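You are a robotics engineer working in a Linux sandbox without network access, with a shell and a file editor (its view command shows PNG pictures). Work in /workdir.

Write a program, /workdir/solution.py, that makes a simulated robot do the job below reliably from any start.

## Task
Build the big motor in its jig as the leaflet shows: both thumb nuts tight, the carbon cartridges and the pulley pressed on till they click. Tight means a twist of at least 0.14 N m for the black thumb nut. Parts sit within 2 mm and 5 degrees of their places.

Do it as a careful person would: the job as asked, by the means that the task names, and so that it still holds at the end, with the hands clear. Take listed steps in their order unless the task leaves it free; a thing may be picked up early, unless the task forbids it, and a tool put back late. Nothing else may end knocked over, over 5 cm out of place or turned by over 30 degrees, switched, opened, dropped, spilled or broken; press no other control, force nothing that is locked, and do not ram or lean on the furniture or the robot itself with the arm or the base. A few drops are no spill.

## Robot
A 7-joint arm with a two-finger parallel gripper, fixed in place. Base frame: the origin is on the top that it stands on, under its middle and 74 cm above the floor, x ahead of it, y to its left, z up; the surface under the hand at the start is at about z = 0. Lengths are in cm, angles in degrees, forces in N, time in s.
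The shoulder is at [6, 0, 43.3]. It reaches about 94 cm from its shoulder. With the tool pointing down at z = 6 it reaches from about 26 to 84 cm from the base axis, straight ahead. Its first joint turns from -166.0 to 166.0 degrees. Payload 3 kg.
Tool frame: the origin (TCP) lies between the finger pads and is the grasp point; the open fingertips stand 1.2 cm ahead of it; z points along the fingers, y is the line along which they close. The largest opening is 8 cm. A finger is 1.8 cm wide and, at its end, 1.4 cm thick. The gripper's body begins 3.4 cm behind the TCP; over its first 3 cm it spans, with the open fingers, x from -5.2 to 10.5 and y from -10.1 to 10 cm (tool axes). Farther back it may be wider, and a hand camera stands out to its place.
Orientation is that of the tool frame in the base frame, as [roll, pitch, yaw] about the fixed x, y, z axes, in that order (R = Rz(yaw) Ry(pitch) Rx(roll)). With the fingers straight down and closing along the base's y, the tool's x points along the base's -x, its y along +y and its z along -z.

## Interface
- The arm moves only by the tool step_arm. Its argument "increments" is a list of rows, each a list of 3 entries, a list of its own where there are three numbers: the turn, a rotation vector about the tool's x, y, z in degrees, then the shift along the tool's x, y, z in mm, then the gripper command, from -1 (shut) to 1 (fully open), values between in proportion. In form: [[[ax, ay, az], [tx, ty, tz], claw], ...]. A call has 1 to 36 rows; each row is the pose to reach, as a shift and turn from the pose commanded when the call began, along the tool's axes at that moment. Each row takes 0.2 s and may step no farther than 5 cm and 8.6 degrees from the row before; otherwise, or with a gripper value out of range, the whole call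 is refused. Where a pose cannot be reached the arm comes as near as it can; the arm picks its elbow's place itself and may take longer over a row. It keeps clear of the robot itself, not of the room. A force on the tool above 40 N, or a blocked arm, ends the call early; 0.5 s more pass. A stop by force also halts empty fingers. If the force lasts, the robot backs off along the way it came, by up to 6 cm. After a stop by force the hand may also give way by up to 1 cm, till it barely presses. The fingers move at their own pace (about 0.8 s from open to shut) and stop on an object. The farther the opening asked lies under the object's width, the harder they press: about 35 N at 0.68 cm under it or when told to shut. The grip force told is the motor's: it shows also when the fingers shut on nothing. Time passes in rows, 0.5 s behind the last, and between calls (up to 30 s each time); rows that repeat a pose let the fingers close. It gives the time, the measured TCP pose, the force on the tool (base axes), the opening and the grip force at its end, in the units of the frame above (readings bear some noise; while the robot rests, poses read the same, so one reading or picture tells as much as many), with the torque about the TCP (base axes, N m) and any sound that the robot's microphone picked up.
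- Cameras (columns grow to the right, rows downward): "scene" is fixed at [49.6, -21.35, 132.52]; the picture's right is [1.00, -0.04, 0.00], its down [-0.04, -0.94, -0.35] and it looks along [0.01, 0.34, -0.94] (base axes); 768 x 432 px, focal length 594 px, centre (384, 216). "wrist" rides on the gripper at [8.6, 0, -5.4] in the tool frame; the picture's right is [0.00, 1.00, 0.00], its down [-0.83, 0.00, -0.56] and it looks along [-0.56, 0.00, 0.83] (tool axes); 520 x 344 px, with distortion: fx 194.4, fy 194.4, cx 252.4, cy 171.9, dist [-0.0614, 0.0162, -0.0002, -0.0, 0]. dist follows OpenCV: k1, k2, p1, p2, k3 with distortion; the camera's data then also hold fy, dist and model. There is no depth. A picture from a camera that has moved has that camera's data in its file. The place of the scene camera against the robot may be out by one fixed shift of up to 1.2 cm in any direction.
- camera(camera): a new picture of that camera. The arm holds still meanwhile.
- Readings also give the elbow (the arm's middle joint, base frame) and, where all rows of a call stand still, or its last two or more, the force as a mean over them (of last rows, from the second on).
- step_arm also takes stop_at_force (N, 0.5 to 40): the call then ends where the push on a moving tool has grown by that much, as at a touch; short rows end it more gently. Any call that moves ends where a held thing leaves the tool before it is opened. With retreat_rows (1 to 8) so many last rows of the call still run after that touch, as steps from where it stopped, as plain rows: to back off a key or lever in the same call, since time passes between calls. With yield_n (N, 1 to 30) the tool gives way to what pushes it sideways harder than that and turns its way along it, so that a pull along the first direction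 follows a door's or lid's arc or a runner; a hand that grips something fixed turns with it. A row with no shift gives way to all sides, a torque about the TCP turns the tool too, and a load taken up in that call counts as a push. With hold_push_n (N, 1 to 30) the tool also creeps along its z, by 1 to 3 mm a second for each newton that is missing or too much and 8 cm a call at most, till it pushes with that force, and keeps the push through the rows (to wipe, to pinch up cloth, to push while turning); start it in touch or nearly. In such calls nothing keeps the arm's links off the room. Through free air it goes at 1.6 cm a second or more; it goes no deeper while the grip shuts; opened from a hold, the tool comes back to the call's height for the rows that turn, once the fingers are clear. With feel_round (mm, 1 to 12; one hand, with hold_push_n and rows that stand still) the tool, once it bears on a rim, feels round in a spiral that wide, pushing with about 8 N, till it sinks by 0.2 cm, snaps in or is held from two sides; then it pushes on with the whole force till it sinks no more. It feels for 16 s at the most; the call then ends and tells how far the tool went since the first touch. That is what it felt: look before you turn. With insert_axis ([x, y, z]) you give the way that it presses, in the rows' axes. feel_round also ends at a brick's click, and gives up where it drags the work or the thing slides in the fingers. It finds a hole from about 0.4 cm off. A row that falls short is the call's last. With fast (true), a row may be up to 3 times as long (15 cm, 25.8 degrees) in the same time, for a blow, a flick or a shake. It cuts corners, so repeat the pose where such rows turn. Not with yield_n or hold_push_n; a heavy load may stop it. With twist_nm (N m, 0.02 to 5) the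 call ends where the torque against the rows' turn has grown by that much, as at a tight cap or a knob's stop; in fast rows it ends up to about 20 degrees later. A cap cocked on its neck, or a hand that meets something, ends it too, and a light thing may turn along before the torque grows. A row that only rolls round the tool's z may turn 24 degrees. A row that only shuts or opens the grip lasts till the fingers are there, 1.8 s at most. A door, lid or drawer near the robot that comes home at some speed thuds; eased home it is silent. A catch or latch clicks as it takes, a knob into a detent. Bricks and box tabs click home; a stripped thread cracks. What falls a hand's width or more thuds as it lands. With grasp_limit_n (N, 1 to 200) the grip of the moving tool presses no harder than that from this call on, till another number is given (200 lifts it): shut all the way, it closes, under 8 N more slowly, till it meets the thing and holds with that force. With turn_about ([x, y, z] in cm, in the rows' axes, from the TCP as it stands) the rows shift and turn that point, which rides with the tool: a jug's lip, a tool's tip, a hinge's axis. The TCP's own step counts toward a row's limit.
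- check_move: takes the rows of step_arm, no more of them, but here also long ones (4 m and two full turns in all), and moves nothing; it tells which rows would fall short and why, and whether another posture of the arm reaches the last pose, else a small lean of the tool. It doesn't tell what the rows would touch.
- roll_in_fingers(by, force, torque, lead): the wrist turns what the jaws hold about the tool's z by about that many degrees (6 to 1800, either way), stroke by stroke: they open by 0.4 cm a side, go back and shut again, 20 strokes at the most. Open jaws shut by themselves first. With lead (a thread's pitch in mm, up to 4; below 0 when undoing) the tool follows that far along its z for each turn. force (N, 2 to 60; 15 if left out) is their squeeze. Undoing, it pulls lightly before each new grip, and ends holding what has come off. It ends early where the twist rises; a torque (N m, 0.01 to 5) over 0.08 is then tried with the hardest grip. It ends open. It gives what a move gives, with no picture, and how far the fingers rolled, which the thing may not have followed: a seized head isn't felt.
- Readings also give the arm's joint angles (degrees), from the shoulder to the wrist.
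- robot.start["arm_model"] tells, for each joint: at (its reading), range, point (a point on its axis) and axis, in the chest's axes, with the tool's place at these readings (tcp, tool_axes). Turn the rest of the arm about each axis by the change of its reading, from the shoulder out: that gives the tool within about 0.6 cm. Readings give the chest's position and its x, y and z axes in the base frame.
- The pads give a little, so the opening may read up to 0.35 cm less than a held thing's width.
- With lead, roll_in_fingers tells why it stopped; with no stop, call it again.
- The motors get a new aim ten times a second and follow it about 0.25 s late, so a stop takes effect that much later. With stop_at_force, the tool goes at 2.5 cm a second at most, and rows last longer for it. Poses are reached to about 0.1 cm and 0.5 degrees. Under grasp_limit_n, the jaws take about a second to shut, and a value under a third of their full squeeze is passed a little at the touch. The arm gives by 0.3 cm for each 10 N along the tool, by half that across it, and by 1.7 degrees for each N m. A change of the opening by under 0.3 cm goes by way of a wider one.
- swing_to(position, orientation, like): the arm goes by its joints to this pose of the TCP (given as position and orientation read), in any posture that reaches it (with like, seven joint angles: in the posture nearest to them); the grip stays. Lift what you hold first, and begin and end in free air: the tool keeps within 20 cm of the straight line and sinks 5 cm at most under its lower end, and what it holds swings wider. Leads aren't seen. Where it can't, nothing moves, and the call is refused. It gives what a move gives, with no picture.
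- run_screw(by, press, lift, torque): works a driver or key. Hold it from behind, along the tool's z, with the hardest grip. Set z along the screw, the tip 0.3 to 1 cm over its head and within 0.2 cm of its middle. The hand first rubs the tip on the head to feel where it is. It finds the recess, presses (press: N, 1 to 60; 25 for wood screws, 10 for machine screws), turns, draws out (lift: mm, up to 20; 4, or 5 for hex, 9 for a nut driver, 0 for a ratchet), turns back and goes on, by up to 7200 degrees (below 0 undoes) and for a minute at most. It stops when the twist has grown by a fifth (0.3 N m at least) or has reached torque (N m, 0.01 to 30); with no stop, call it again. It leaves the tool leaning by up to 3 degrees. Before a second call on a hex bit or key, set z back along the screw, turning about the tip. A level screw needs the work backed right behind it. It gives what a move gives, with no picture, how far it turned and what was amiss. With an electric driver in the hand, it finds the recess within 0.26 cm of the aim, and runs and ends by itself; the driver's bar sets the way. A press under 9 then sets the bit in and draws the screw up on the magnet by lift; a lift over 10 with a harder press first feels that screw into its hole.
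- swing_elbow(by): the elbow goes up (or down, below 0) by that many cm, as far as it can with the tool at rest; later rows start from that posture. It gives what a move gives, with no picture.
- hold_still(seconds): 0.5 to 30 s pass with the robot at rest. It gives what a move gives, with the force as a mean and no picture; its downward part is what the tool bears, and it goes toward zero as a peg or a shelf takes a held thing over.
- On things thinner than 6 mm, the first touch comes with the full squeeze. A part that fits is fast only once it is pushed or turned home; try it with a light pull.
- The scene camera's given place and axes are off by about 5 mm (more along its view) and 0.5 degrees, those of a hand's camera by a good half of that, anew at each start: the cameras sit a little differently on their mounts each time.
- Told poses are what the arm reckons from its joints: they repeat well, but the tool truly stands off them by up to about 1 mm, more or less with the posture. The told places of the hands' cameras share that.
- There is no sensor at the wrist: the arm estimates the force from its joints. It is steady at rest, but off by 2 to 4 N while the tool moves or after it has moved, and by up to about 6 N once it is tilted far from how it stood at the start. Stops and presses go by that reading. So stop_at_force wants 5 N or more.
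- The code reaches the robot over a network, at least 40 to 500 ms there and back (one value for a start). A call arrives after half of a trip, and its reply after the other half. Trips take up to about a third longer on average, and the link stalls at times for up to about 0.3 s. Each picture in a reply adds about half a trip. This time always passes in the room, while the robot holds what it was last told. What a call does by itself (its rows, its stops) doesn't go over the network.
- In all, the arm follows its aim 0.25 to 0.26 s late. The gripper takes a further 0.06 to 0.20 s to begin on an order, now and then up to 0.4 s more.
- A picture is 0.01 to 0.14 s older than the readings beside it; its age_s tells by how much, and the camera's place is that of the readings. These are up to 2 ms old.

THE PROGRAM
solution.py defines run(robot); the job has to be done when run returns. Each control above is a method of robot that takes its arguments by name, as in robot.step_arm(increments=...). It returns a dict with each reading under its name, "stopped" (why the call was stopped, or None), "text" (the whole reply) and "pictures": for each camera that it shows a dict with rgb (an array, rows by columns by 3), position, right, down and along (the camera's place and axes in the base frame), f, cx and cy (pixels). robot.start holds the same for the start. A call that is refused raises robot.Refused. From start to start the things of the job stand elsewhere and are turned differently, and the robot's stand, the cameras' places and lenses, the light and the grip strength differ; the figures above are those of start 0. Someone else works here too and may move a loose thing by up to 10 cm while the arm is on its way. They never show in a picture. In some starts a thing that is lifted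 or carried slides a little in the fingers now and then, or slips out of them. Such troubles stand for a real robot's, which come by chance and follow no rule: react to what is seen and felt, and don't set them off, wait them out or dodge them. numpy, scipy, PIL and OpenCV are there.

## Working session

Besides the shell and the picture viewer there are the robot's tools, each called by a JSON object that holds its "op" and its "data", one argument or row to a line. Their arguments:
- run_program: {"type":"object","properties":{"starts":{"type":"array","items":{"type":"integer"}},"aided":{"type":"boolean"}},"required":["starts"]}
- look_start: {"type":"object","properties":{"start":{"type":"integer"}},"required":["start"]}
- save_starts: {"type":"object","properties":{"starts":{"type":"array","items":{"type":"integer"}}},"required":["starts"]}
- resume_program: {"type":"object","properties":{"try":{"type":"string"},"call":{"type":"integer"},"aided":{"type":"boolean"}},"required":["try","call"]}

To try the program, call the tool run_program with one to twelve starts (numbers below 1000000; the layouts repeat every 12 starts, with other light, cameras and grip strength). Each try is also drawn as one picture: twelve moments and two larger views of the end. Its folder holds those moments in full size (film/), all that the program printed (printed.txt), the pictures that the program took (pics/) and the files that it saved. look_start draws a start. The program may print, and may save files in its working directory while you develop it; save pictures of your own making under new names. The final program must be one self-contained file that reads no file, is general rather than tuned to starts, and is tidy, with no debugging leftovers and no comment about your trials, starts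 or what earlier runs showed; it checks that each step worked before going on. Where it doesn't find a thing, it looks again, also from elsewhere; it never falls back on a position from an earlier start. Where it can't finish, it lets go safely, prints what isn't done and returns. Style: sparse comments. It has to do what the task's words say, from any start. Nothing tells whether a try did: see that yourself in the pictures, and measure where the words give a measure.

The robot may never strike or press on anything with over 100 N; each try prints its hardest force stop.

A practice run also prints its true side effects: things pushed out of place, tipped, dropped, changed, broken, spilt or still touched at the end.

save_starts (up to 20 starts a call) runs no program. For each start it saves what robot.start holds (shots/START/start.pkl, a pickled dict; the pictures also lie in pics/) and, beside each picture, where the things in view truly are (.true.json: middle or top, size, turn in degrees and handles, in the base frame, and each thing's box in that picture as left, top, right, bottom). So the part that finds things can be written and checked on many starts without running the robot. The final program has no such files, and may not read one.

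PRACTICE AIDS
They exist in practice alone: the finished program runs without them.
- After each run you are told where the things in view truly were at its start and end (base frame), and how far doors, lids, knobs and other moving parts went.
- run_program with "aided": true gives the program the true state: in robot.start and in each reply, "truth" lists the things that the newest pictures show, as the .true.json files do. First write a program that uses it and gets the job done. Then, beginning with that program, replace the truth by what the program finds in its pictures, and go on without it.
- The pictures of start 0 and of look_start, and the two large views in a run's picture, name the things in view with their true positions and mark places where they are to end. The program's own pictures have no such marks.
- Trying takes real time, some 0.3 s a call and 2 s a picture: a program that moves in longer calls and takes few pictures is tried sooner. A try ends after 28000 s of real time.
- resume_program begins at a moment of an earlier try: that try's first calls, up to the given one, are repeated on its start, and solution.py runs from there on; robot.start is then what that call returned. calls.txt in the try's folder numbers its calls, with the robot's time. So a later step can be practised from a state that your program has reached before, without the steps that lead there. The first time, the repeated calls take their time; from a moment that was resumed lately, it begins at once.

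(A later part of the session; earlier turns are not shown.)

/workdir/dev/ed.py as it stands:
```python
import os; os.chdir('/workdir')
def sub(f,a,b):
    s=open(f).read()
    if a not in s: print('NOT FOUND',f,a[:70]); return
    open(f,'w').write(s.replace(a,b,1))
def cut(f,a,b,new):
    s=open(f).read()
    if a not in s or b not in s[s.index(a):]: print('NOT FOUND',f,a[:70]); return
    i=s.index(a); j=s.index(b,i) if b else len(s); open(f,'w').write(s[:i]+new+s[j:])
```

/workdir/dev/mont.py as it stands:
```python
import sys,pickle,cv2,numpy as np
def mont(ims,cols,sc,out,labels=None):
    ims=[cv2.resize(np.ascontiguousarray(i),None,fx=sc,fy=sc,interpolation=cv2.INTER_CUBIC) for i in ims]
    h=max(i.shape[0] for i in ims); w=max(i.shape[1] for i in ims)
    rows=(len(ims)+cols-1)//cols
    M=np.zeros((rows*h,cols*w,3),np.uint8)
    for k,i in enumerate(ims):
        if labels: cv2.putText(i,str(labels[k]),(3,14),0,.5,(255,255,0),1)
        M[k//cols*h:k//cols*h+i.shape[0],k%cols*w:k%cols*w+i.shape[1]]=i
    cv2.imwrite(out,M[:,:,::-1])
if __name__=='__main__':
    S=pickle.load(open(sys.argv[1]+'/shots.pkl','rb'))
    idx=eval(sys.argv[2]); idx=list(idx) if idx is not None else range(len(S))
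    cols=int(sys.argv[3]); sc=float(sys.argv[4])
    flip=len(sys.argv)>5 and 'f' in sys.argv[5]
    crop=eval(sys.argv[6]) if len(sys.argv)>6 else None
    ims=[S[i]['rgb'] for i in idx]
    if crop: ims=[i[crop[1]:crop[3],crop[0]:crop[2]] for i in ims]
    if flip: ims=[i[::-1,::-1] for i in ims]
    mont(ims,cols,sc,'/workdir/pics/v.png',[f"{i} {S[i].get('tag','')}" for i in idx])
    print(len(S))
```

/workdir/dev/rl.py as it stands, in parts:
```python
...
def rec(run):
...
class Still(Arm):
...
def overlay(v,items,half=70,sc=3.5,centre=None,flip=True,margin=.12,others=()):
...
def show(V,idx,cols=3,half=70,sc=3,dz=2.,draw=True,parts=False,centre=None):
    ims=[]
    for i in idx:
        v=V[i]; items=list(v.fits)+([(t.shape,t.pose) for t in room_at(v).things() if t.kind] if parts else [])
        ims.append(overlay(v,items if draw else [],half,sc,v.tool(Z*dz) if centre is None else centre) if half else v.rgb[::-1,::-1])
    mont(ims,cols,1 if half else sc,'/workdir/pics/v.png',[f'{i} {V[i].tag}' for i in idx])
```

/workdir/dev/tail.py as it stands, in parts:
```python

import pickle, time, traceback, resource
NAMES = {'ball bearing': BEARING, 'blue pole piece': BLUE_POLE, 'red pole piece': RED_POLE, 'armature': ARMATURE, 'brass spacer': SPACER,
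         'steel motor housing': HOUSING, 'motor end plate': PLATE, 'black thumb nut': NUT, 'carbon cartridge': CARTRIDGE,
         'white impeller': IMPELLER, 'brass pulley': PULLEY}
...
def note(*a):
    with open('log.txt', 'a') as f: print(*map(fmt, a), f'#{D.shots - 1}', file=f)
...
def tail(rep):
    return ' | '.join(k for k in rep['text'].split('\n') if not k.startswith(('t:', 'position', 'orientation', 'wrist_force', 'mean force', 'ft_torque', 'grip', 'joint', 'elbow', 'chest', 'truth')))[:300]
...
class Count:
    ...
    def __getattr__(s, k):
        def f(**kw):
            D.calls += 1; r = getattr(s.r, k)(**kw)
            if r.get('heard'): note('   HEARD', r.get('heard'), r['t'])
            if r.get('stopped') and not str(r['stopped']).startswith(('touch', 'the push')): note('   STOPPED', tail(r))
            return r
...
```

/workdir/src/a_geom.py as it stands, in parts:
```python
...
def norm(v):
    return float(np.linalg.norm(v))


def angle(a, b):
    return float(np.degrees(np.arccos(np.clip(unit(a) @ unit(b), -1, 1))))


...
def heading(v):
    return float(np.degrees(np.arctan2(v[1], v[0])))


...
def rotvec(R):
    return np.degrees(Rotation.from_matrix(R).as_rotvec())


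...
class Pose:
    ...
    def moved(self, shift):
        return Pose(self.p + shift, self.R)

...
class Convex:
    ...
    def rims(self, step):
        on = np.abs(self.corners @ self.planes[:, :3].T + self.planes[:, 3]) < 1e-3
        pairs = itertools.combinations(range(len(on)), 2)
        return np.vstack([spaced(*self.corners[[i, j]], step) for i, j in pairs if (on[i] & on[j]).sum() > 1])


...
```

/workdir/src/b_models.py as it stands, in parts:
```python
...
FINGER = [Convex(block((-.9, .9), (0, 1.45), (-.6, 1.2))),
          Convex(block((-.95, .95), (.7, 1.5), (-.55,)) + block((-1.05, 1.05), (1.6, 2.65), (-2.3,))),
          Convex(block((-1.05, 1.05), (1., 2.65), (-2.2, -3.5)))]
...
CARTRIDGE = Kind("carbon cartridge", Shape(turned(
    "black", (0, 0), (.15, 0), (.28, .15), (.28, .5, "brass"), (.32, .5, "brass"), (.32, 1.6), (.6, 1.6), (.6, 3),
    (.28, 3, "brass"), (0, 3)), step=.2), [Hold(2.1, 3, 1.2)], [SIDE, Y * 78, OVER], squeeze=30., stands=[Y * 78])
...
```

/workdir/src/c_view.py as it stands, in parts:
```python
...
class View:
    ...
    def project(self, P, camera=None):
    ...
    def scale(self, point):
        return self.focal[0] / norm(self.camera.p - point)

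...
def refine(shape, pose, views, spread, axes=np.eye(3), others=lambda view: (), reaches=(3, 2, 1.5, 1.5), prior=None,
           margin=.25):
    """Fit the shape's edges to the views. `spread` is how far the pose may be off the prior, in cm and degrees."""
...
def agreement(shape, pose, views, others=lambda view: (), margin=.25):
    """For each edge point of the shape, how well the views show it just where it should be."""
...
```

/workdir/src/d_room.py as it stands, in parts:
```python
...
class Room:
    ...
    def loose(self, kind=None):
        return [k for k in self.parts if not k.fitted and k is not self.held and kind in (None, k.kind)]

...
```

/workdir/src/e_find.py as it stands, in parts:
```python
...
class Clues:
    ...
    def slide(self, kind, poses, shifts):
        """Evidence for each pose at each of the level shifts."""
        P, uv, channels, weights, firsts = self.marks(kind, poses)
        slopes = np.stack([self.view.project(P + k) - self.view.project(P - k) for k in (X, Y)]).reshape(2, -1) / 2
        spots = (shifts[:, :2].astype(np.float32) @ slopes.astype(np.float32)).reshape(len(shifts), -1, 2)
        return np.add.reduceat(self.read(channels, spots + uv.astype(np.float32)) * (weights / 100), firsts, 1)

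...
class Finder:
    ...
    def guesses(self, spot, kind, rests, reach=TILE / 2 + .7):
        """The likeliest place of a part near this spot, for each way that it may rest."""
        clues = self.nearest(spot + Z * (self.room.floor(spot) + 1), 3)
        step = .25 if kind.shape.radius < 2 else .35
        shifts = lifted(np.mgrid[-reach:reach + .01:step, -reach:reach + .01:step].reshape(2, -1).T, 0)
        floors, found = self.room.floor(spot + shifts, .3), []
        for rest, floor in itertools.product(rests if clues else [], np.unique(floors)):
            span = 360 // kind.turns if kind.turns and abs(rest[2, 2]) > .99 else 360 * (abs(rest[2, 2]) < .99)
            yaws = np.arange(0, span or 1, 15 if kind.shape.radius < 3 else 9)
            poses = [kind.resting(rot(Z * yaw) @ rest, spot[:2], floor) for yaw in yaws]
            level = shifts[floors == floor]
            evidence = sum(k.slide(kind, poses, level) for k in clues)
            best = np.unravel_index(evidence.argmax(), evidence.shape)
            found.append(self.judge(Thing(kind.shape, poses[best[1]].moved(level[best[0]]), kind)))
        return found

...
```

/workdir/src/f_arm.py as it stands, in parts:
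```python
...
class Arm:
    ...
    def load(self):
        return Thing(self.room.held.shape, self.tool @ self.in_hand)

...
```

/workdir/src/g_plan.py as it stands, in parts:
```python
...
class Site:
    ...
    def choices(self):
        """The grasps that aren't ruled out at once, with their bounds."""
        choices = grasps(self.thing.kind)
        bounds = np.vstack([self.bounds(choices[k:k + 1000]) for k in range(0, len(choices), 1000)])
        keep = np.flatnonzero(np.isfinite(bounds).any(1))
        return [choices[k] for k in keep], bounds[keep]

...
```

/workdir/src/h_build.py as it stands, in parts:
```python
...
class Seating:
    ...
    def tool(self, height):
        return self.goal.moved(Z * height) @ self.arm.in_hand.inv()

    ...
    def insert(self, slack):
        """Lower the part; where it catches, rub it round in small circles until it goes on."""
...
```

```bash
cd /workdir; sed -i "s/not str(r\['stopped'\]).startswith(('touch', 'the push'))/'as much as was asked' not in r['text']/" dev/tail.py; grep "#8[2-6]$" runs/022_start50/log.txt | grep -e inhand -e anchor -e exam | cut -c1-170; cat > /tmp/t.py <<'E'
import sys; sys.path.insert(0,'/workdir/dev')
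from rl import *
V=rec('022_start50'); show(V,[83,84,85,86,90,91],3,55,3.8,dz=1.5)
for i in (83,84,85,86,90,91):
    v=V[i]; st=v.raw['state']
    for u in v.raw['truth']:
        if 'cartr' in u['name'] or 'plate' in u['name']: note(i,u['name'],np.array(u['centre']),u['tilt'],u['yaw'])
    note('  tool',v.tool.p,heading(v.tool.R[:,1])-90)
E
python3 /tmp/t.py
```

```text
 exam [0.00 -0.00 0.00] tilt 0.00 q 0.85 h 0.84 nan 0 last [0.00 0.00 0.00] #82
 inhand 0.29 [0.05 0.02 0.02] [0.03 0.59 -0.00] 0.33 [-0.73 0.01 0.43] [-0.08 -22.65 -0.06] w 1.09 #83
 anchor [0.01 -0.02 -0.01] -0.36 #83
 inhand 0.25 [0.00 0.01 0.00] [0.04 0.15 -0.00] 0.43 [0.63 0.00 0.17] [-0.03 19.54 0.02] w 1.09 #84
 anchor [0.02 -0.03 -0.02] -0.24 #84
 inhand 0.00 [0.00 0.00 0.00] [0.00 0.00 0.00] 0.00 [0.00 0.00 0.00] [0.00 0.00 0.00] w 1.09 #85
 anchor [0.02 0.00 -0.05] -0.42 #85
83 motor end plate [51.10 15.50 9.10] 0 -1.00
83 carbon cartridge [50.90 17.40 15.40] 1 -102.00
83 carbon cartridge [58.00 9.10 3.30] 0 -105.00
  tool [50.87 17.50 17.19] 89.60
84 motor end plate [51.10 15.50 9.10] 0 -1.00
84 carbon cartridge [50.90 17.30 11.80] 1 -103.00
84 carbon cartridge [58.00 9.10 3.30] 0 -105.00
  tool [50.94 17.43 13.56] 89.00
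85 motor end plate [51.10 15.50 9.10] 0 -1.00
85 carbon cartridge [51.00 18.30 9.60] 37 -107.00
85 carbon cartridge [58.00 9.10 3.30] 0 -105.00
  tool [50.99 17.46 11.22] 89.33
86 motor end plate [51.10 15.50 9.10] 0 -1.00
86 carbon cartridge [51.10 18.20 9.80] 61 -119.00
86 carbon cartridge [58.00 9.10 3.30] 0 -105.00
  tool [50.94 17.49 15.51] 88.90
90 motor end plate [51.10 15.50 9.10] 0 -1.00
90 carbon cartridge [51.00 13.40 11.70] 2 -105.00
  tool [50.97 13.32 13.38] 89.20
91 motor end plate [51.10 15.50 9.10] 0 -1.00
91 carbon cartridge [51.10 18.20 9.80] 61 -119.00
91 carbon cartridge [51.00 13.40 9.80] 2 -105.00
  tool [51.04 13.29 11.51] 89.20
```

View /workdir/pics/v.png

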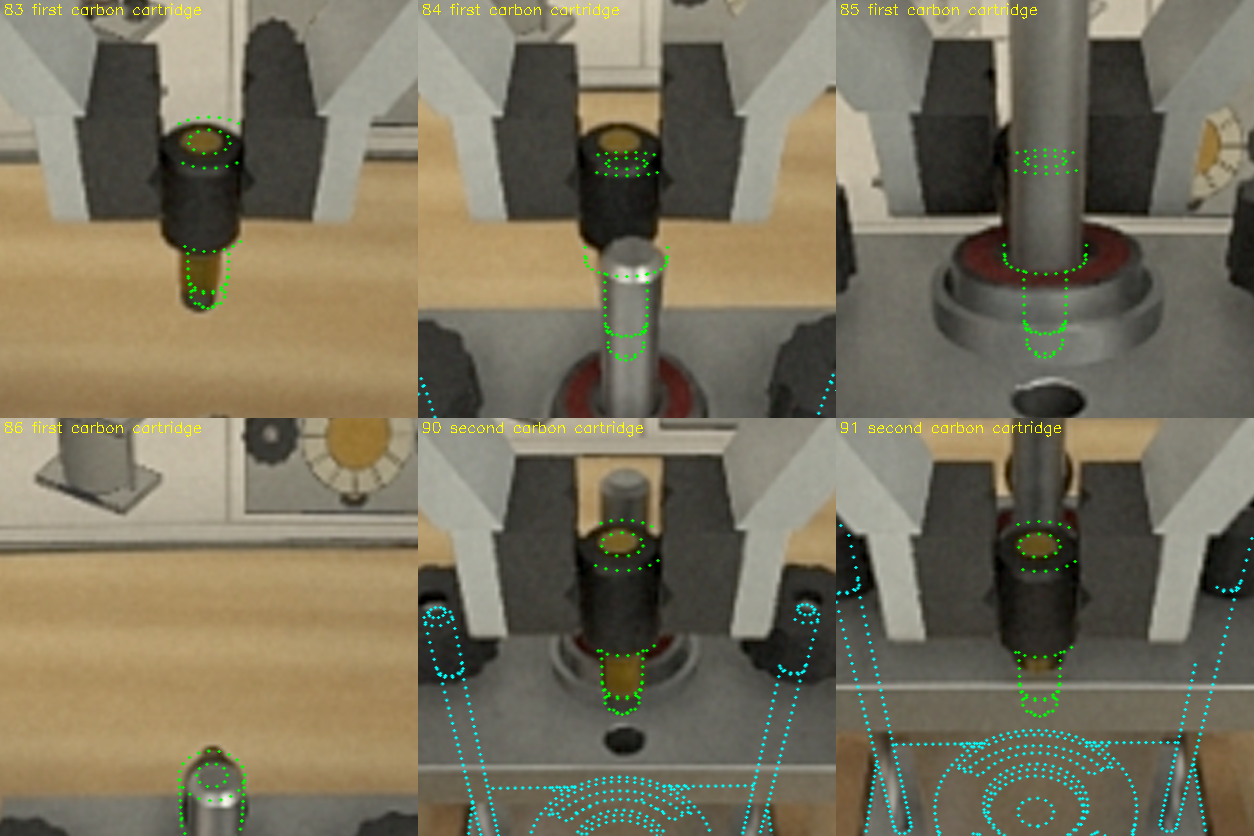

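```bash
cd /workdir; awk '/STEP 1 /,/TROUBLE/' runs/022_start55/log.txt | grep -v STOPPED | cut -c1-160 | head -70
```

```text
STEP 1 blue pole piece call 102 t 135.70 cpu 24.03 MB 499 #21
 exam [0.05 0.03 -0.04] tilt 0.02 q 0.90 h 0.78 0.79 129 last [-0.01 0.00 0.00] #22
 plan True w 0.77 ov 1.20 lean 0.02 0.14 lean 0.00 0.56 [51.03 25.40 2.76] #22
 exam [-0.03 0.02 0.02] tilt 0.01 q 0.84 h 0.70 0.68 161 last [-0.02 0.02 0.00] #23
 grip [-0.00 0.01 -0.00] 0.76 0.77 [0.20 -1.10 1.80] #23
 inhand 0.35 [0.02 -0.01 -0.02] [0.04 1.51 0.37] 0.64 [-0.30 -0.09 0.38] [0.30 -4.76 -0.84] w 0.76 #24
 anchor [0.02 0.00 0.01] -0.05 #24
 inhand 0.55 [0.04 -0.01 0.00] [0.11 0.37 0.03] 0.56 [0.03 -0.01 0.01] [0.13 0.72 0.05] w 0.76 #25
 anchor [0.05 -0.01 0.02] -0.03 #25
 inhand 0.58 [0.01 0.01 -0.00] [0.01 0.01 -0.03] 0.61 [0.31 0.00 0.22] [0.10 8.05 -0.79] w 0.76 #26
 anchor [0.01 0.02 -0.01] 0.06 #26
  slide 0.10 0.23 0.22 #26
  slide 0 0.23 0.22 #26
  slide -0.08 0.23 0.22 #26
  slide -0.16 0.23 0.23 #26
  slide -0.24 0.23 0.23 #26
 inhand 0.55 [0.01 -0.00 -0.00] [-0.04 0.14 0.25] 0.54 [0.02 -0.00 -0.01] [-0.06 0.34 0.26] w 0.76 #27
 anchor [0.02 0.02 -0.00] 0.07 #27
  down? 0.25 0.12 #27
 inhand 0.59 [-0.00 0.01 0.00] [-0.25 0.50 -0.41] 0.59 [-0.01 0.01 0.01] [-0.26 0.83 -0.40] w 0.76 #28
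 anchor [0.03 0.01 -0.02] 0.07 #28
  slide 0.10 0.08 -0.05 #28
 inhand 0.52 [0.01 0.03 0.00] [-0.25 0.18 -0.02] 0.51 [0.01 0.03 0.01] [-0.24 0.40 -0.03] w 0.76 #29
 anchor [0.00 0.06 -0.01] -0.07 #29
  down? -0.05 0.12 #29
 verify [0.00 0.00 -0.01] 0.15 [-0.00 -0.00 0.35] 0.15 [-0.00 -0.00 0.74] 0.13 #30
  TRUE [-0.03 0.69 0.24] -3.00 19 #30
STEP 2 red pole piece call 165 t 211.70 cpu 27.46 MB 499 #30
 exam [0.04 0.01 -0.02] tilt 0.02 q 0.85 h 0.67 0.67 142 last [0.00 0.00 0.00] #31
 plan True w 0.77 ov 1.04 lean -0.02 0.14 lean 0.00 0.22 [51.03 25.40 2.76] #31
 exam [0.00 0.01 0.03] tilt 0.09 q 0.83 h 0.70 0.74 165 last [0.00 0.01 0.00] #32
 grip [0.03 0.01 0.08] 0.69 0.77 [0.10 -1.70 0.50] #32
 inhand 0.70 [-0.09 0.06 -0.04] [-0.52 0.27 0.19] 0.72 [-0.03 0.07 -0.10] [-0.49 -0.07 0.03] w 0.69 #33
 anchor [-0.02 0.00 0.00] 0.09 #33
 inhand 0.48 [0.02 0.03 0.01] [-0.06 0.54 0.28] 0.48 [-0.00 0.03 0.04] [-0.06 1.29 0.35] w 0.69 #34
 anchor [-0.02 0.03 -0.04] 0.06 #34
  slide 0.10 1.01 1.08 #34
  slide 0 1.01 1.10 #34
  slide -0.08 1.01 1.10 #34
  slide -0.16 1.01 1.11 #34
  slide -0.24 1.01 1.14 #34
 inhand 0.56 [0.00 -0.01 -0.01] [-0.08 0.55 -0.24] 0.55 [0.01 -0.01 -0.01] [-0.06 0.58 -0.26] w 0.69 #35
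 anchor [-0.03 0.04 -0.02] 0.11 #35
  down? 1.13 0.12 #35
 inhand 0.57 [-0.00 -0.02 0.00] [0.08 -0.25 -0.42] 0.57 [-0.01 -0.02 -0.00] [0.09 -0.37 -0.43] w 0.69 #36
 anchor [0.01 0.03 -0.02] 0.02 #36
  slide 0.10 1.00 1.05 #36
  slide 0 1.00 1.09 #36
  slide -0.08 1.00 1.10 #36
  slide -0.16 1.00 1.10 #36
  slide -0.24 1.00 1.12 #36
 inhand 0.52 [0.00 0.02 -0.00] [0.04 0.02 0.38] 0.52 [0.01 0.02 -0.01] [0.08 -0.81 0.43] w 0.69 #37
 anchor [-0.03 0.04 0.01] 0.09 #37
  down? 1.07 0.12 #37
 inhand 0.45 [0.02 -0.01 0.02] [0.09 -0.26 -0.33] 0.46 [0.00 -0.01 0.04] [0.07 -0.13 -0.25] w 0.69 #38
 anchor [0.02 0.03 -0.02] 0.08 #38
  slide 0.10 0.97 1.06 #38
  slide 0 0.97 1.09 #38
  slide -0.08 0.97 1.09 #38
  slide -0.16 0.97 1.13 #38
  slide -0.24 0.97 1.13 #38
 inhand 0.53 [-0.02 -0.00 -0.01] [-0.01 0.18 -0.19] 0.53 [-0.02 -0.00 -0.02] [-0.00 -0.11 -0.24] w 0.69 #39
 anchor [-0.02 0.04 0.01] -0.06 #39
  down? 1.19 0.12 #39
 inhand 0.54 [-0.03 -0.01 -0.01] [-0.05 -0.37 -0.15] 0.55 [-0.01 -0.01 -0.03] [-0.05 -0.58 -0.25] w 0.69 #40
 anchor [-0.02 0.05 -0.03] -0.05 #40
  slide 0.10 0.95 1.02 #40
  slide 0 0.95 1.03 #40
  slide -0.08 0.95 1.04 #40
  slide -0.16 0.95 1.07 #40
```

```bash
cd /workdir; cat > /tmp/t.py <<'E'
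import sys; sys.path.insert(0,'/workdir/dev')
from rl import *
V=rec('022_start55'); show(V,[24,25,26,27,29,30],3,75,2.8,dz=2.5)
for i in (23,24,25,26,27,28,29,30):
    v=V[i]; st=v.raw['state']
    for u in v.raw['truth']:
        if 'blue' in u['name']: note(i,np.array(u['centre']),u['tilt'],u['yaw'],'tool',v.tool.p,heading(v.tool.R[:,1])-90,'fit',*[x for s,p in v.fits[:1] for x in (p(s.middle),angle(p.axis,Z))])
E
python3 /tmp/t.py
```

```text
23 [32.20 14.00 2.10] 0 136.00 tool [32.43 14.10 6.64] -222.90 fit
24 [51.00 23.80 13.60] 0 3.00 tool [50.98 23.61 15.68] 0.30 fit [51.28 23.77 13.21] 4.97
25 [50.90 23.90 14.00] 5 2.00 tool [50.99 23.73 16.08] -0.83 fit [51.04 23.88 13.59] 0.43
26 [50.90 23.80 6.50] 5 1.00 tool [50.95 23.65 8.64] -1.23 fit [51.01 23.81 6.15] 0.13
27 [50.90 24.10 5.50] 5 1.00 tool [50.96 23.94 7.60] -1.13 fit [51.01 24.10 5.11] 0.16
28 [50.80 23.90 6.50] 5 2.00 tool [50.93 23.72 8.57] -0.73 fit [50.98 23.89 6.08] 0.68
29 [50.90 23.70 5.20] 4 2.00 tool [50.94 23.53 7.31] -0.79 fit [51.02 23.71 4.82] 0.08
30 [51.00 24.50 5.10] 19 -3.00 tool [50.90 23.51 15.97] -0.82 fit [50.98 23.83 5.21] 0.05
```

View /workdir/pics/v.png

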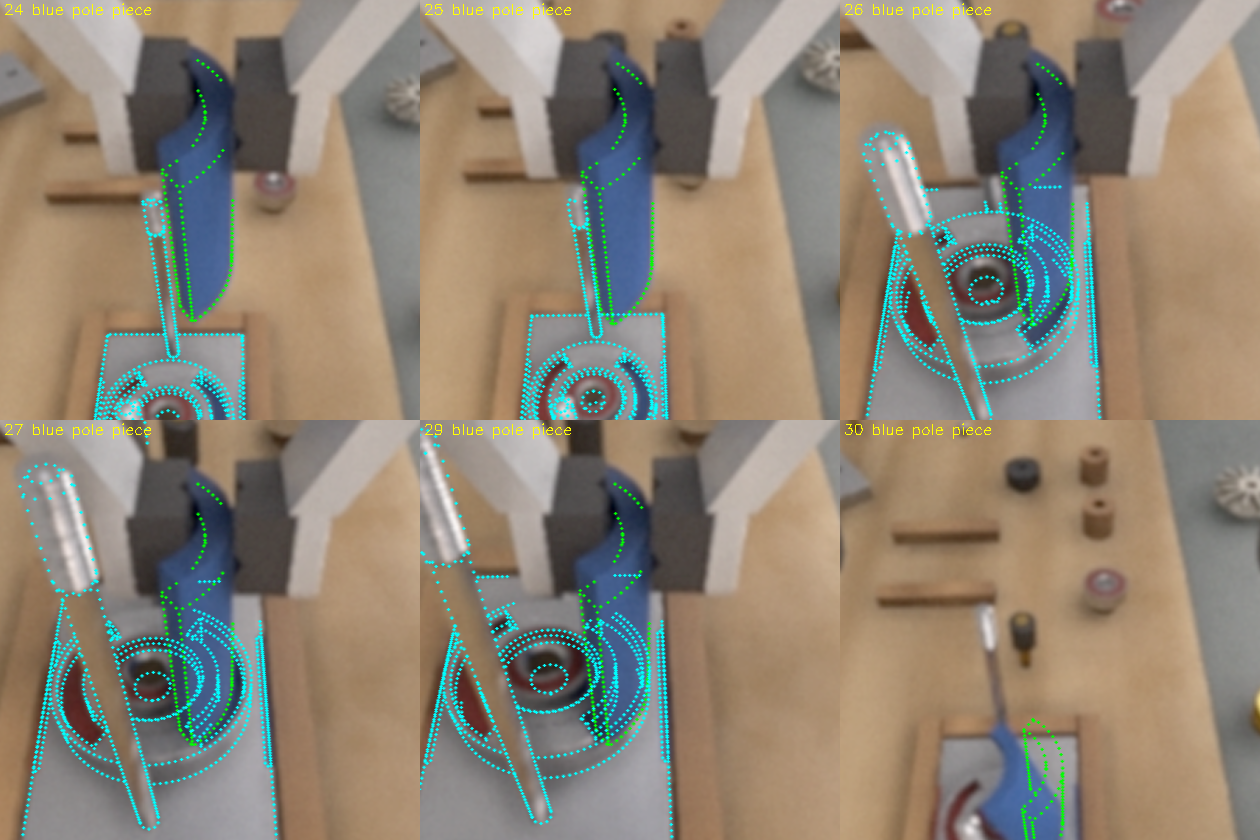

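```bash
cd /workdir; grep "^jig" runs/022_start55/log.txt; cat > /tmp/t.py <<'E'
import sys; sys.path.insert(0,'/workdir/dev')
from rl import *
V=rec('022_start55'); v=V[24]; a=Still(v); load=a.load(); tool=a.tool; ims=[]
note(a.in_hand.p, rotvec(a.in_hand.R))
for sp in ([.1,.04,.06,.6,2,1],[.1,.1,.06,.6,2,1],[.1,.1,.06,1,2,3]):
  for dy in (-.1,0,.1):
    p=refine(load.shape,load.pose.moved(tool.R[:,1]*dy),[v],sp,tool.R,reaches=(3,2,1.5,1.5),margin=.12,prior=load.pose); h=agreement(load.shape,p,[v],margin=.12)
    note(dy,h.sum()/(len(h)+10),(p(load.shape.middle)-load.middle)@tool.R,rotvec(p.R@load.pose.R.T)@tool.R)
    if dy==-.1: ims.append(overlay(v,[(load.shape,p)],55,4,tool(Z*2)))
ims[1]=overlay(v,[(load.shape,load.pose)],55,4,tool(Z*2))
for im,col in ((ims[1],(255,0,0)),):
    P=np.vstack([FINGER[0].rims(.1)+Y*v.width/2]); P=np.vstack([P,P*(1,-1,1)]); P=P[P[:,0]>.8]; c=np.round(v.project(tool(Z*2))-55)
    for q in v.project(tool(P)): cv2.circle(im,tuple(np.round(439-(q-c)*4).astype(int).tolist()),1,col,-1)
mont(ims,3,1,'/workdir/pics/v.png')
E
python3 /tmp/t.py
```

```text
jig [51.03 25.40 -0.04] 0.06 0.62 [-0.16 0.03 0.11] #7
[0.01 1.82 4.20] [-179.91 0.12 -0.01]
-0.10 0.70 [-0.10 -0.08 -0.01] [0.39 -0.37 -1.77]
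0 0.35 [0.02 -0.01 -0.02] [0.05 1.45 0.38]
0.10 0.32 [0.06 0.03 -0.00] [0.15 1.09 1.04]
-0.10 0.67 [-0.10 -0.09 -0.00] [0.27 -0.57 -1.46]
0 0.36 [0.03 -0.01 -0.02] [0.08 1.51 0.46]
0.10 0.31 [0.05 0.08 0.00] [0.50 0.55 0.12]
-0.10 0.80 [-0.11 -0.06 -0.05] [0.89 0.49 -2.63]
0 0.65 [0.04 -0.06 -0.02] [1.13 0.12 4.51]
0.10 0.65 [0.04 -0.06 -0.02] [1.19 0.14 4.62]
```

View /workdir/pics/v.png

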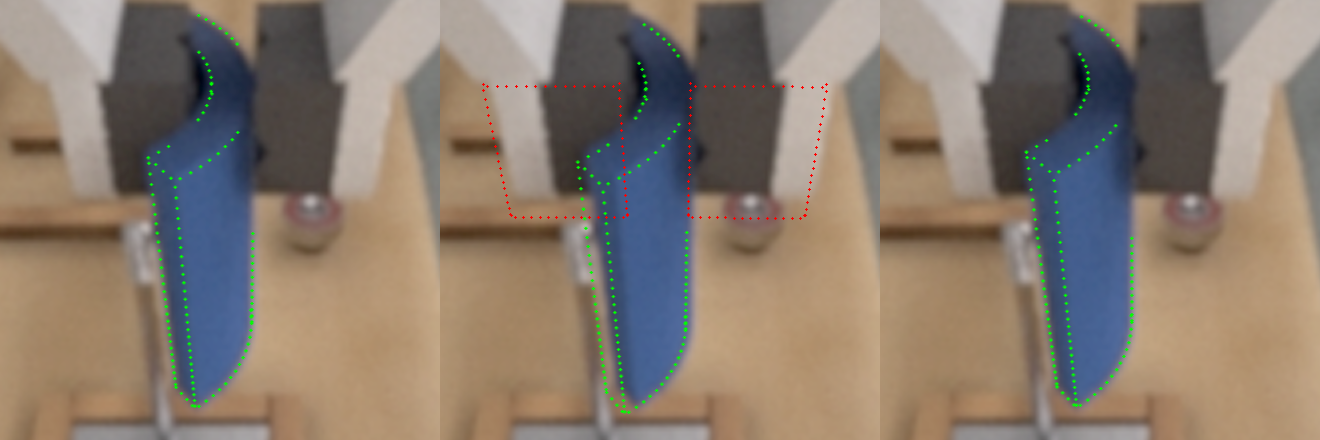

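```bash
cd /workdir; cat > dev/slides.py <<'E'
import sys; sys.path.insert(0,'/workdir/dev')
from rl import *
for run in sorted(glob.glob(f'/workdir/runs/{sys.argv[1]}*')):
    V=rec(run.split('/')[-1]); out=[]; first=None
    for i,v in V.items():
        st=v.raw['state']
        if st['held'] is None: first=None; continue
        if first is not None: continue
        first=i; a=Still(v); load=a.load(); k=a.room.held.kind
        us=[u for u in v.raw['truth'] if NAMES.get(u['name']) is k]
        if not us: continue
        u=min(us,key=lambda u:norm(u['centre']-load.middle)); d=(u['centre']-load.middle)@v.tool.R
        f=(v.fits[0][1](k.shape.middle)-load.middle)@v.tool.R if v.fits else d*0
        out.append((i,k.name,d,u['tilt'],angle(load.pose.axis,Z),f))
    med=np.median([o[2] for o in out],0)
    print(run[-11:],len(out))
    for o in out:
        if len(sys.argv)>2 or norm(o[2])>.3 or abs(min(o[3],180-o[3])-min(o[4],180-o[4]))>2.5 or norm(o[5])>.25: note(' ',*o)
E
python3 dev/slides.py 022 all
```

```text
022_start50 14
  18 ball bearing [-0.14 -0.09 0.06] 0 0.02 [0.01 -0.01 0.00]
  24 blue pole piece [0.06 -0.01 0.02] 0 0.11 [0.11 -0.05 0.01]
  30 red pole piece [-0.10 0.02 -0.05] 0 0.10 [-0.02 0.01 0.01]
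  36 armature [-0.09 -0.15 0.05] 0 0.21 [0.03 -0.02 -0.01]
  45 brass spacer [-0.09 -0.02 -0.08] 0 0.27 [-0.05 0.00 -0.01]
  50 motor housing [-0.01 -0.00 -0.04] 0 0.10 [-0.04 0.00 0.07]
  56 end plate [-0.12 0.05 0.03] 0 0.18 [0.01 -0.02 0.02]
  64 ball bearing [-0.11 -0.02 -0.04] 0 0.20 [-0.01 0.10 -0.01]
  69 thumb nut [-0.12 -0.12 0.03] 0 0.01 [0.01 -0.04 -0.01]
  75 thumb nut [-0.17 -0.05 0.03] 0 0.10 [-0.03 -0.02 -0.02]
  83 carbon cartridge [0.12 -0.01 -0.05] 1 0.10 [0.05 0.02 0.02]
  89 carbon cartridge [-0.02 -0.06 -0.04] 1 0.30 [-0.06 0.00 -0.04]
  95 impeller [-0.10 0.06 -0.11] 3 0.29 [-0.09 0.01 -0.04]
  100 pulley [-0.08 -0.06 -0.01] 0 0.23 [-0.05 0.05 -0.04]
022_start55 14
  18 ball bearing [-0.02 0.03 -0.02] 0 0.20 [-0.07 -0.06 -0.01]
  24 blue pole piece [-0.02 -0.05 -0.02] 0 0.29 [-0.30 -0.09 0.38]
  33 red pole piece [-0.14 -0.06 -0.04] 0 0.23 [-0.09 0.06 -0.04]
  45 red pole piece [-0.01 0.04 0.03] 1 0.43 [-0.02 0.06 -0.02]
  49 red pole piece [-0.02 0.04 -0.07] 1 0.14 [-0.08 0.11 -0.02]
  53 red pole piece [0.06 0.05 0.02] 1 0.05 [-0.03 0.07 0.01]
  57 red pole piece [-0.03 0.04 0.05] 1 0.20 [-0.05 0.12 0.01]
  61 red pole piece [0.00 0.08 0.01] 1 0.15 [-0.02 0.11 0.01]
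  69 armature [-0.07 0.08 -0.05] 0 0.12 [-0.03 -0.03 -0.03]
  81 armature [0.03 0.01 -0.04] 0 0.19 [0.02 0.01 0.03]
  94 armature [0.06 -0.11 0.02] 55 55.15 [-0.04 -0.06 0.01]
  98 armature [0.09 0.03 0.08] 1 0.29 [0.08 -0.00 0.01]
  110 armature [-0.07 -0.01 0.01] 0 0.10 [-0.02 -0.04 -0.03]
  122 armature [-0.00 0.01 -0.06] 0 0.44 [0.00 -0.07 -0.01]
```

```bash
cd /workdir; PYTHONPATH=dev python3 - <<'E'
from ed import *
sub('src/g_plan.py','choices[k:k + 1000]) for k in range(0, len(choices), 1000)','choices[k:k + 100]) for k in range(0, len(choices), 100)')
sub('src/e_find.py',"            evidence = sum(k.slide(kind, poses, level) for k in clues)\n","            evidence = np.hstack([sum(k.slide(kind, poses[n:n + 8], level) for k in clues) for n in range(0, len(poses), 8)])\n")
sub('dev/tail.py',"D.calls += 1; r =","D.calls += 1; ctypes.CDLL(None).malloc_trim(0); r =")
sub('dev/tail.py',"import pickle, time,","import ctypes, pickle, time,")
E
sed -i 's/tracemalloc.start()/tracemalloc.start(); t0=time.time()/' /tmp/t.py; python3 /tmp/t.py; cat > /tmp/t2.py <<'E'
import sys; sys.path.insert(0,'/workdir/dev')
from rl import *
V=rec('022_start50'); ims=[]
for i in (81,82,83,87,88,89):
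    v=V[i]; a=Still(v); t=a.load() if a.room.held else min(a.room.loose(CARTRIDGE),key=lambda k:norm(k.middle-v.tool.p))
    p=refine(t.shape,t.pose,[v],[.2,.2,.03,.1,.1,.1],margin=.12); sc=v.scale(t.middle); h=int(1.9*sc)
    ims.append(cv2.resize(overlay(v,[],h,200/h,t.middle),(400,400))); ims.append(cv2.resize(overlay(v,[(t.shape,p)],h,200/h,t.middle),(400,400)))
mont([i[:,70:330] for i in ims[:8]],4,1,'/workdir/pics/v.png')
E
python3 /tmp/t2.py
```

```text
libs 77 77
import 104 103
rec 152 152
jig [0, 8]
cal [0, 21]
clues [59, 104]
search [73, 111]
del [12, 73]
plan [14, 55]
anchor [14, 34]
route [14, 15]
end 233 266
```

View /workdir/pics/v.png

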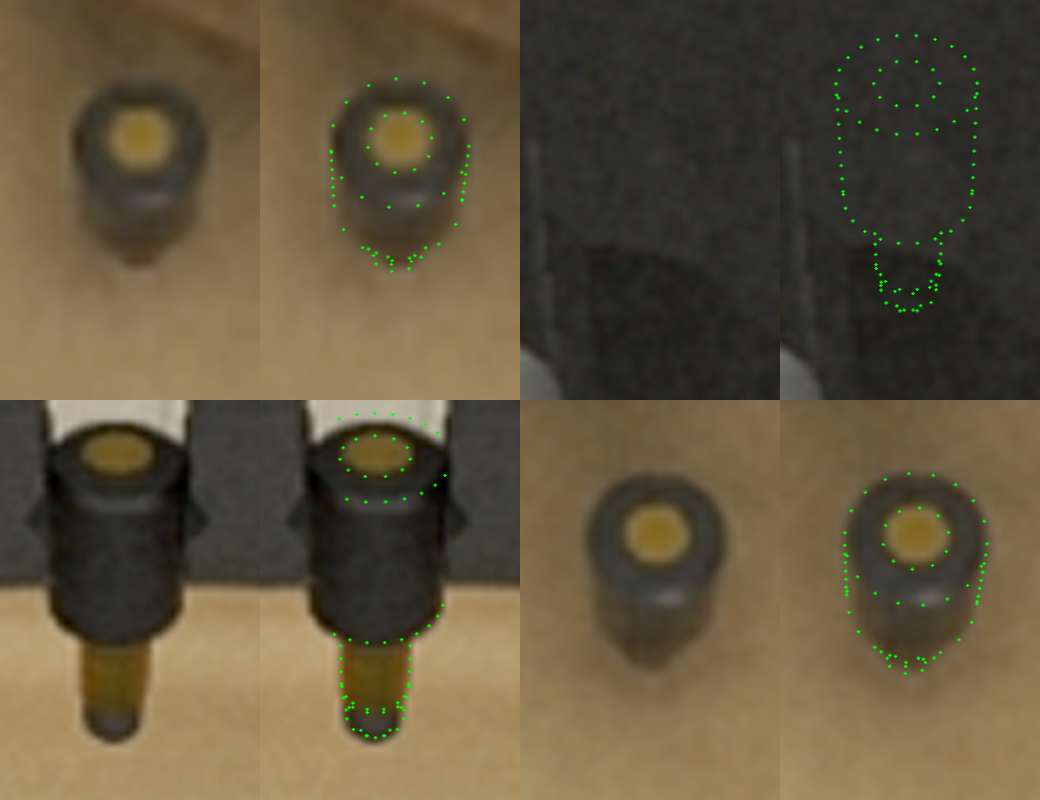

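```bash
cd /workdir; grep -n "class Lathe" -A52 src/a_geom.py | grep -A22 "def edges"; cat > /tmp/t.py <<'E'
import sys; sys.path.insert(0,'/workdir/dev')
from rl import *
V=rec('022_start50'); show(V,[21,27,33,39,47,53,61,66,72,92,97,102],4,0,.6)
E
python3 /tmp/t.py
```

```text
151-    def edges(self, eye, step):
152-        eye = eye - self.centre
153-        for k, (r, z) in enumerate(self.rz):
154-            plain = self.materials[k] == self.materials[k - 1] and self.normals[k] @ self.normals[k - 1] > .9
155-            if r > 0 and not plain:
156-                ring = arc(1, n=max(10, int(6.3 * r / step)))
157-                yield lifted(r * ring, z) + self.centre, lifted(ring[:, ::-1] * (-1, 1), 0)
158-        for a, b, n, _ in self.spans:
159-            reach = np.hypot(*eye[:2]) * n[0]
160-            if n[0] > .3 and abs(a[0] * n[0] + (a[1] - eye[2]) * n[1]) < reach and norm(b - a) > .2:
161-                half = np.arccos((a[0] * n[0] + (a[1] - eye[2]) * n[1]) / reach)
162-                for phi in np.arctan2(eye[1], eye[0]) + half * np.array([-1, 1]):
163-                    a3, b3 = (np.array([r * np.cos(phi), r * np.sin(phi), z]) for r, z in (a, b))
164-                    P = spaced(a3, b3, step)
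165-                    yield P + self.centre, np.tile(unit(b3 - a3), (len(P), 1))
166-
167-    def surface(self, step):
168-        for a, b, n, material in self.spans:
169-            for r, z in spaced(a, b, step):
170-                ring = arc(1, n=max(4, int(6.3 * r / step)))
171-                yield lifted(r * ring, z) + self.centre, lifted(n[0] * ring, n[1]), material, norm(b - a)
172-
173-
```

View /workdir/pics/v.png

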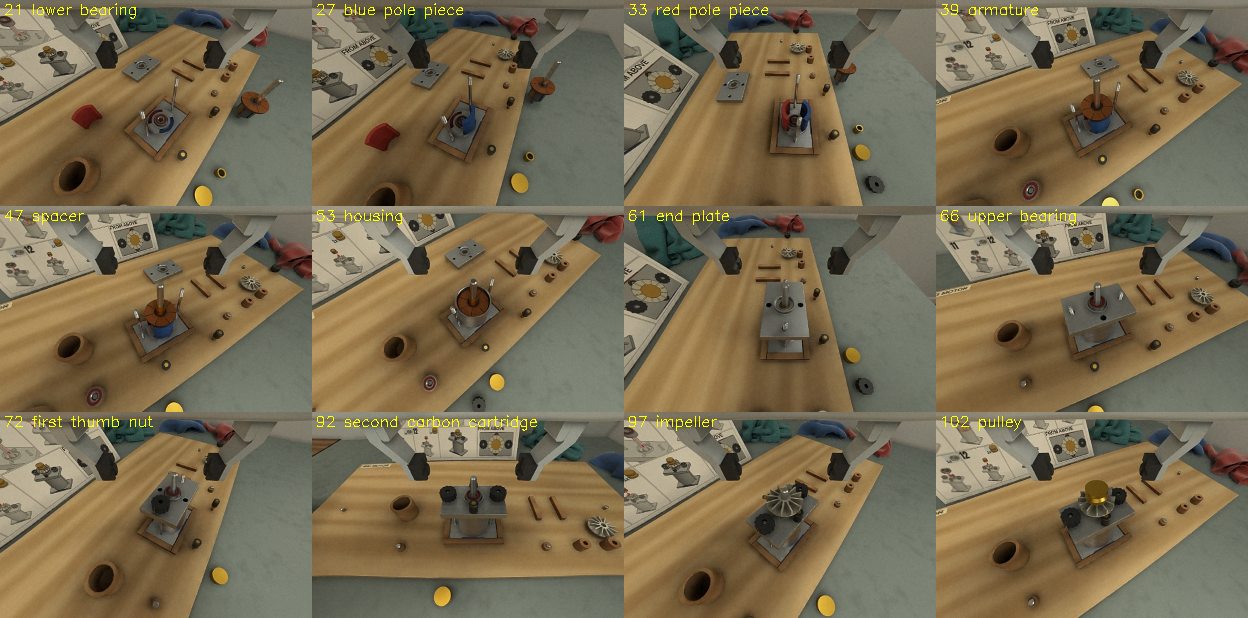

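```bash
cd /workdir; grep -h " sq " runs/01[6-9]_start38/log.txt | sed 's/np.float64//g; s/[()]//g' | cut -c1-230 | tail -18
```

```text
  sq 0 open -0.01 0.02 2.98, 0.0, -0.06 2.98, -0.06 2.98, 0.03 2.98, -0.07 2.98, -0.01 2.98, 0.11 2.98, 0.07 2.98, 0.1 2.98, 0.1 2.98, 0.03 [-168.0, 9.4, 0]
  sq 8 open 0.04 0.03 1.99, 9.8, 0.08 2.04, -0.07 2.04, 0.16 2.04, 0.04 2.02, 0.03 1.97, 0.01 1.92, -0.01 1.97, 0.06 1.99, 0.07 2.04, 0.17 [-171.0, 9.4, 0]
  sq 8 open 0.0 0.03 1.97, 8.5, 0.05 2.02, 0.03 2.04, 0.12 2.04, 0.09 2.04, 0.05 1.99, 0.02 1.94, -0.01 1.92, 0.24 1.97, 0.11 2.02, 0.17 [-173.0, 9.4, 0]
  sq 15 open 0.07 -0.03 1.92, 13.1, 0.06 1.97, 0.18 1.99, 0.07 2.02, 0.12 2.02, 0.1 1.99, -0.05 1.94, -0.05 1.9, 0.1 1.9, 0.17 1.9, 0.21 [175.0, 9.4, 0]
  sq 25 open 0.12 0.03 1.92, 21.3, -0.01 1.87, 0.07 1.87, 0.32 1.87, 0.28 1.9, 0.32 1.92, 0.33 1.97, 0.25 1.99, 0.21 1.99, 0.11 1.97, 0.14 [158.0, 9.4, 0]
  sq 35 open -0.04 0.08 1.97, 36.9, -0.02 1.97, 0.14 1.94, 0.05 1.9, 0.02 1.87, 0.22 1.87, 0.43 1.87, 0.36 1.87, 0.41 1.87, 0.54 1.87, 0.49 [135.0, 9.4, 0]
  sq 200 open -0.05 0.07 1.87, 37.3, 0.01 1.87, 0.39 1.9, 0.61 1.94, 0.36 1.97, 0.27 1.97, 0.09 1.97, 0.15 1.92, 0.16 1.87, -0.19 1.87, 0.18 [130.0, 9.4, 0]
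  sq 200 open 0.01 0.07 1.9, 37.1, 0.05 1.87, -0.04 1.87, 0.46 1.9, 0.41 1.94, 0.34 1.97, 0.28 1.97, 0.22 1.97, 0.21 1.92, 0.12 1.87, -0.03 [125.0, 9.4, 0]
```

```bash
cd /workdir; awk '/STEP 4 /,/grip/' runs/022_start50/log.txt | cut -c1-140; cat > /tmp/t.py <<'E'
import sys; sys.path.insert(0,'/workdir/dev')
from rl import *
V=rec('022_start50')
for i in range(39,45): print(i,[u['centre'] for u in V[i].raw['truth'] if 'spacer' in u['name']],V[i].raw['t'])
E
python3 /tmp/t.py; awk '/STEP 3 /,0' runs/022_start55/log.txt | grep -B3 "out of reach" | grep -v inhand | cut -c1-260 | head -8
```

```text
STEP 4 spacer call 220 t 306.70 cpu 36.83 MB 483 #39
 exam [0.07 0.16 0.00] tilt 0.00 q 0.69 h 0.54 0.57 62 last [0.01 -0.02 -0.00] #40
 plan True w 1.28 ov 0.76 lean -0.00 0.11 lean 0.00 2.00 [50.88 15.44 7.76] #40
 gone brass spacer [50.57 3.45 0.76] -0.46 1.00 #41
 found brass spacer [45.03 -0.19 0.74] 0.02 0.76 #41
 gone brass spacer [45.03 -0.19 0.74] -0.37 1.00 #42
 found brass spacer [43.58 -1.24 0.76] 0.01 0.71 #42
 exam [-0.03 0.09 0.00] tilt 0.01 q 0.72 h 0.56 0.62 62 last [-0.00 -0.04 -0.00] #43
 plan True w 1.28 ov 0.76 lean 0.01 0.00 lean 0.00 2.00 [50.88 15.44 7.76] #43
 exam [0.01 -0.05 -0.01] tilt 0.03 q 0.72 h 0.67 0.61 74 last [0.00 0.01 -0.00] #44
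 grip [0.02 0.00 0.01] 1.23 1.28 [-0.50 1.90 1.50] #44
39 [[50.7, 3.4, 0.8]] 306.7
40 [[50.7, 3.4, 0.8]] 311.2
41 [[43.7, -1.2, 0.8]] 317.5
42 [[43.7, -1.2, 0.8]] 323.0
43 [[43.7, -1.2, 0.8]] 325.6
44 [[43.7, -1.2, 0.8]] 331.0
 plan True w 0.80 ov 2.19 lean -40.94 4.43 lean 36.00 2.88 [51.03 25.40 2.01] #92
 exam [-0.03 0.02 0.03] tilt 76.95 q 0.68 h 0.63 0.74 148 last [0.02 0.00 0.00] #93
 grip [0.05 -0.03 -0.00] 0.76 0.80 [0.60 -2.00 0.80] #93
TROUBLE the arm didn't get there (out of reach) 993.00 out of reach, approached as far as the arm can: row 1 (row 1: joint 5, 6 at its end (1 is at the shoulder); short by 2.2 cm and 6.0 degrees) | stops so far: 4, the hardest at 43 N #93
```

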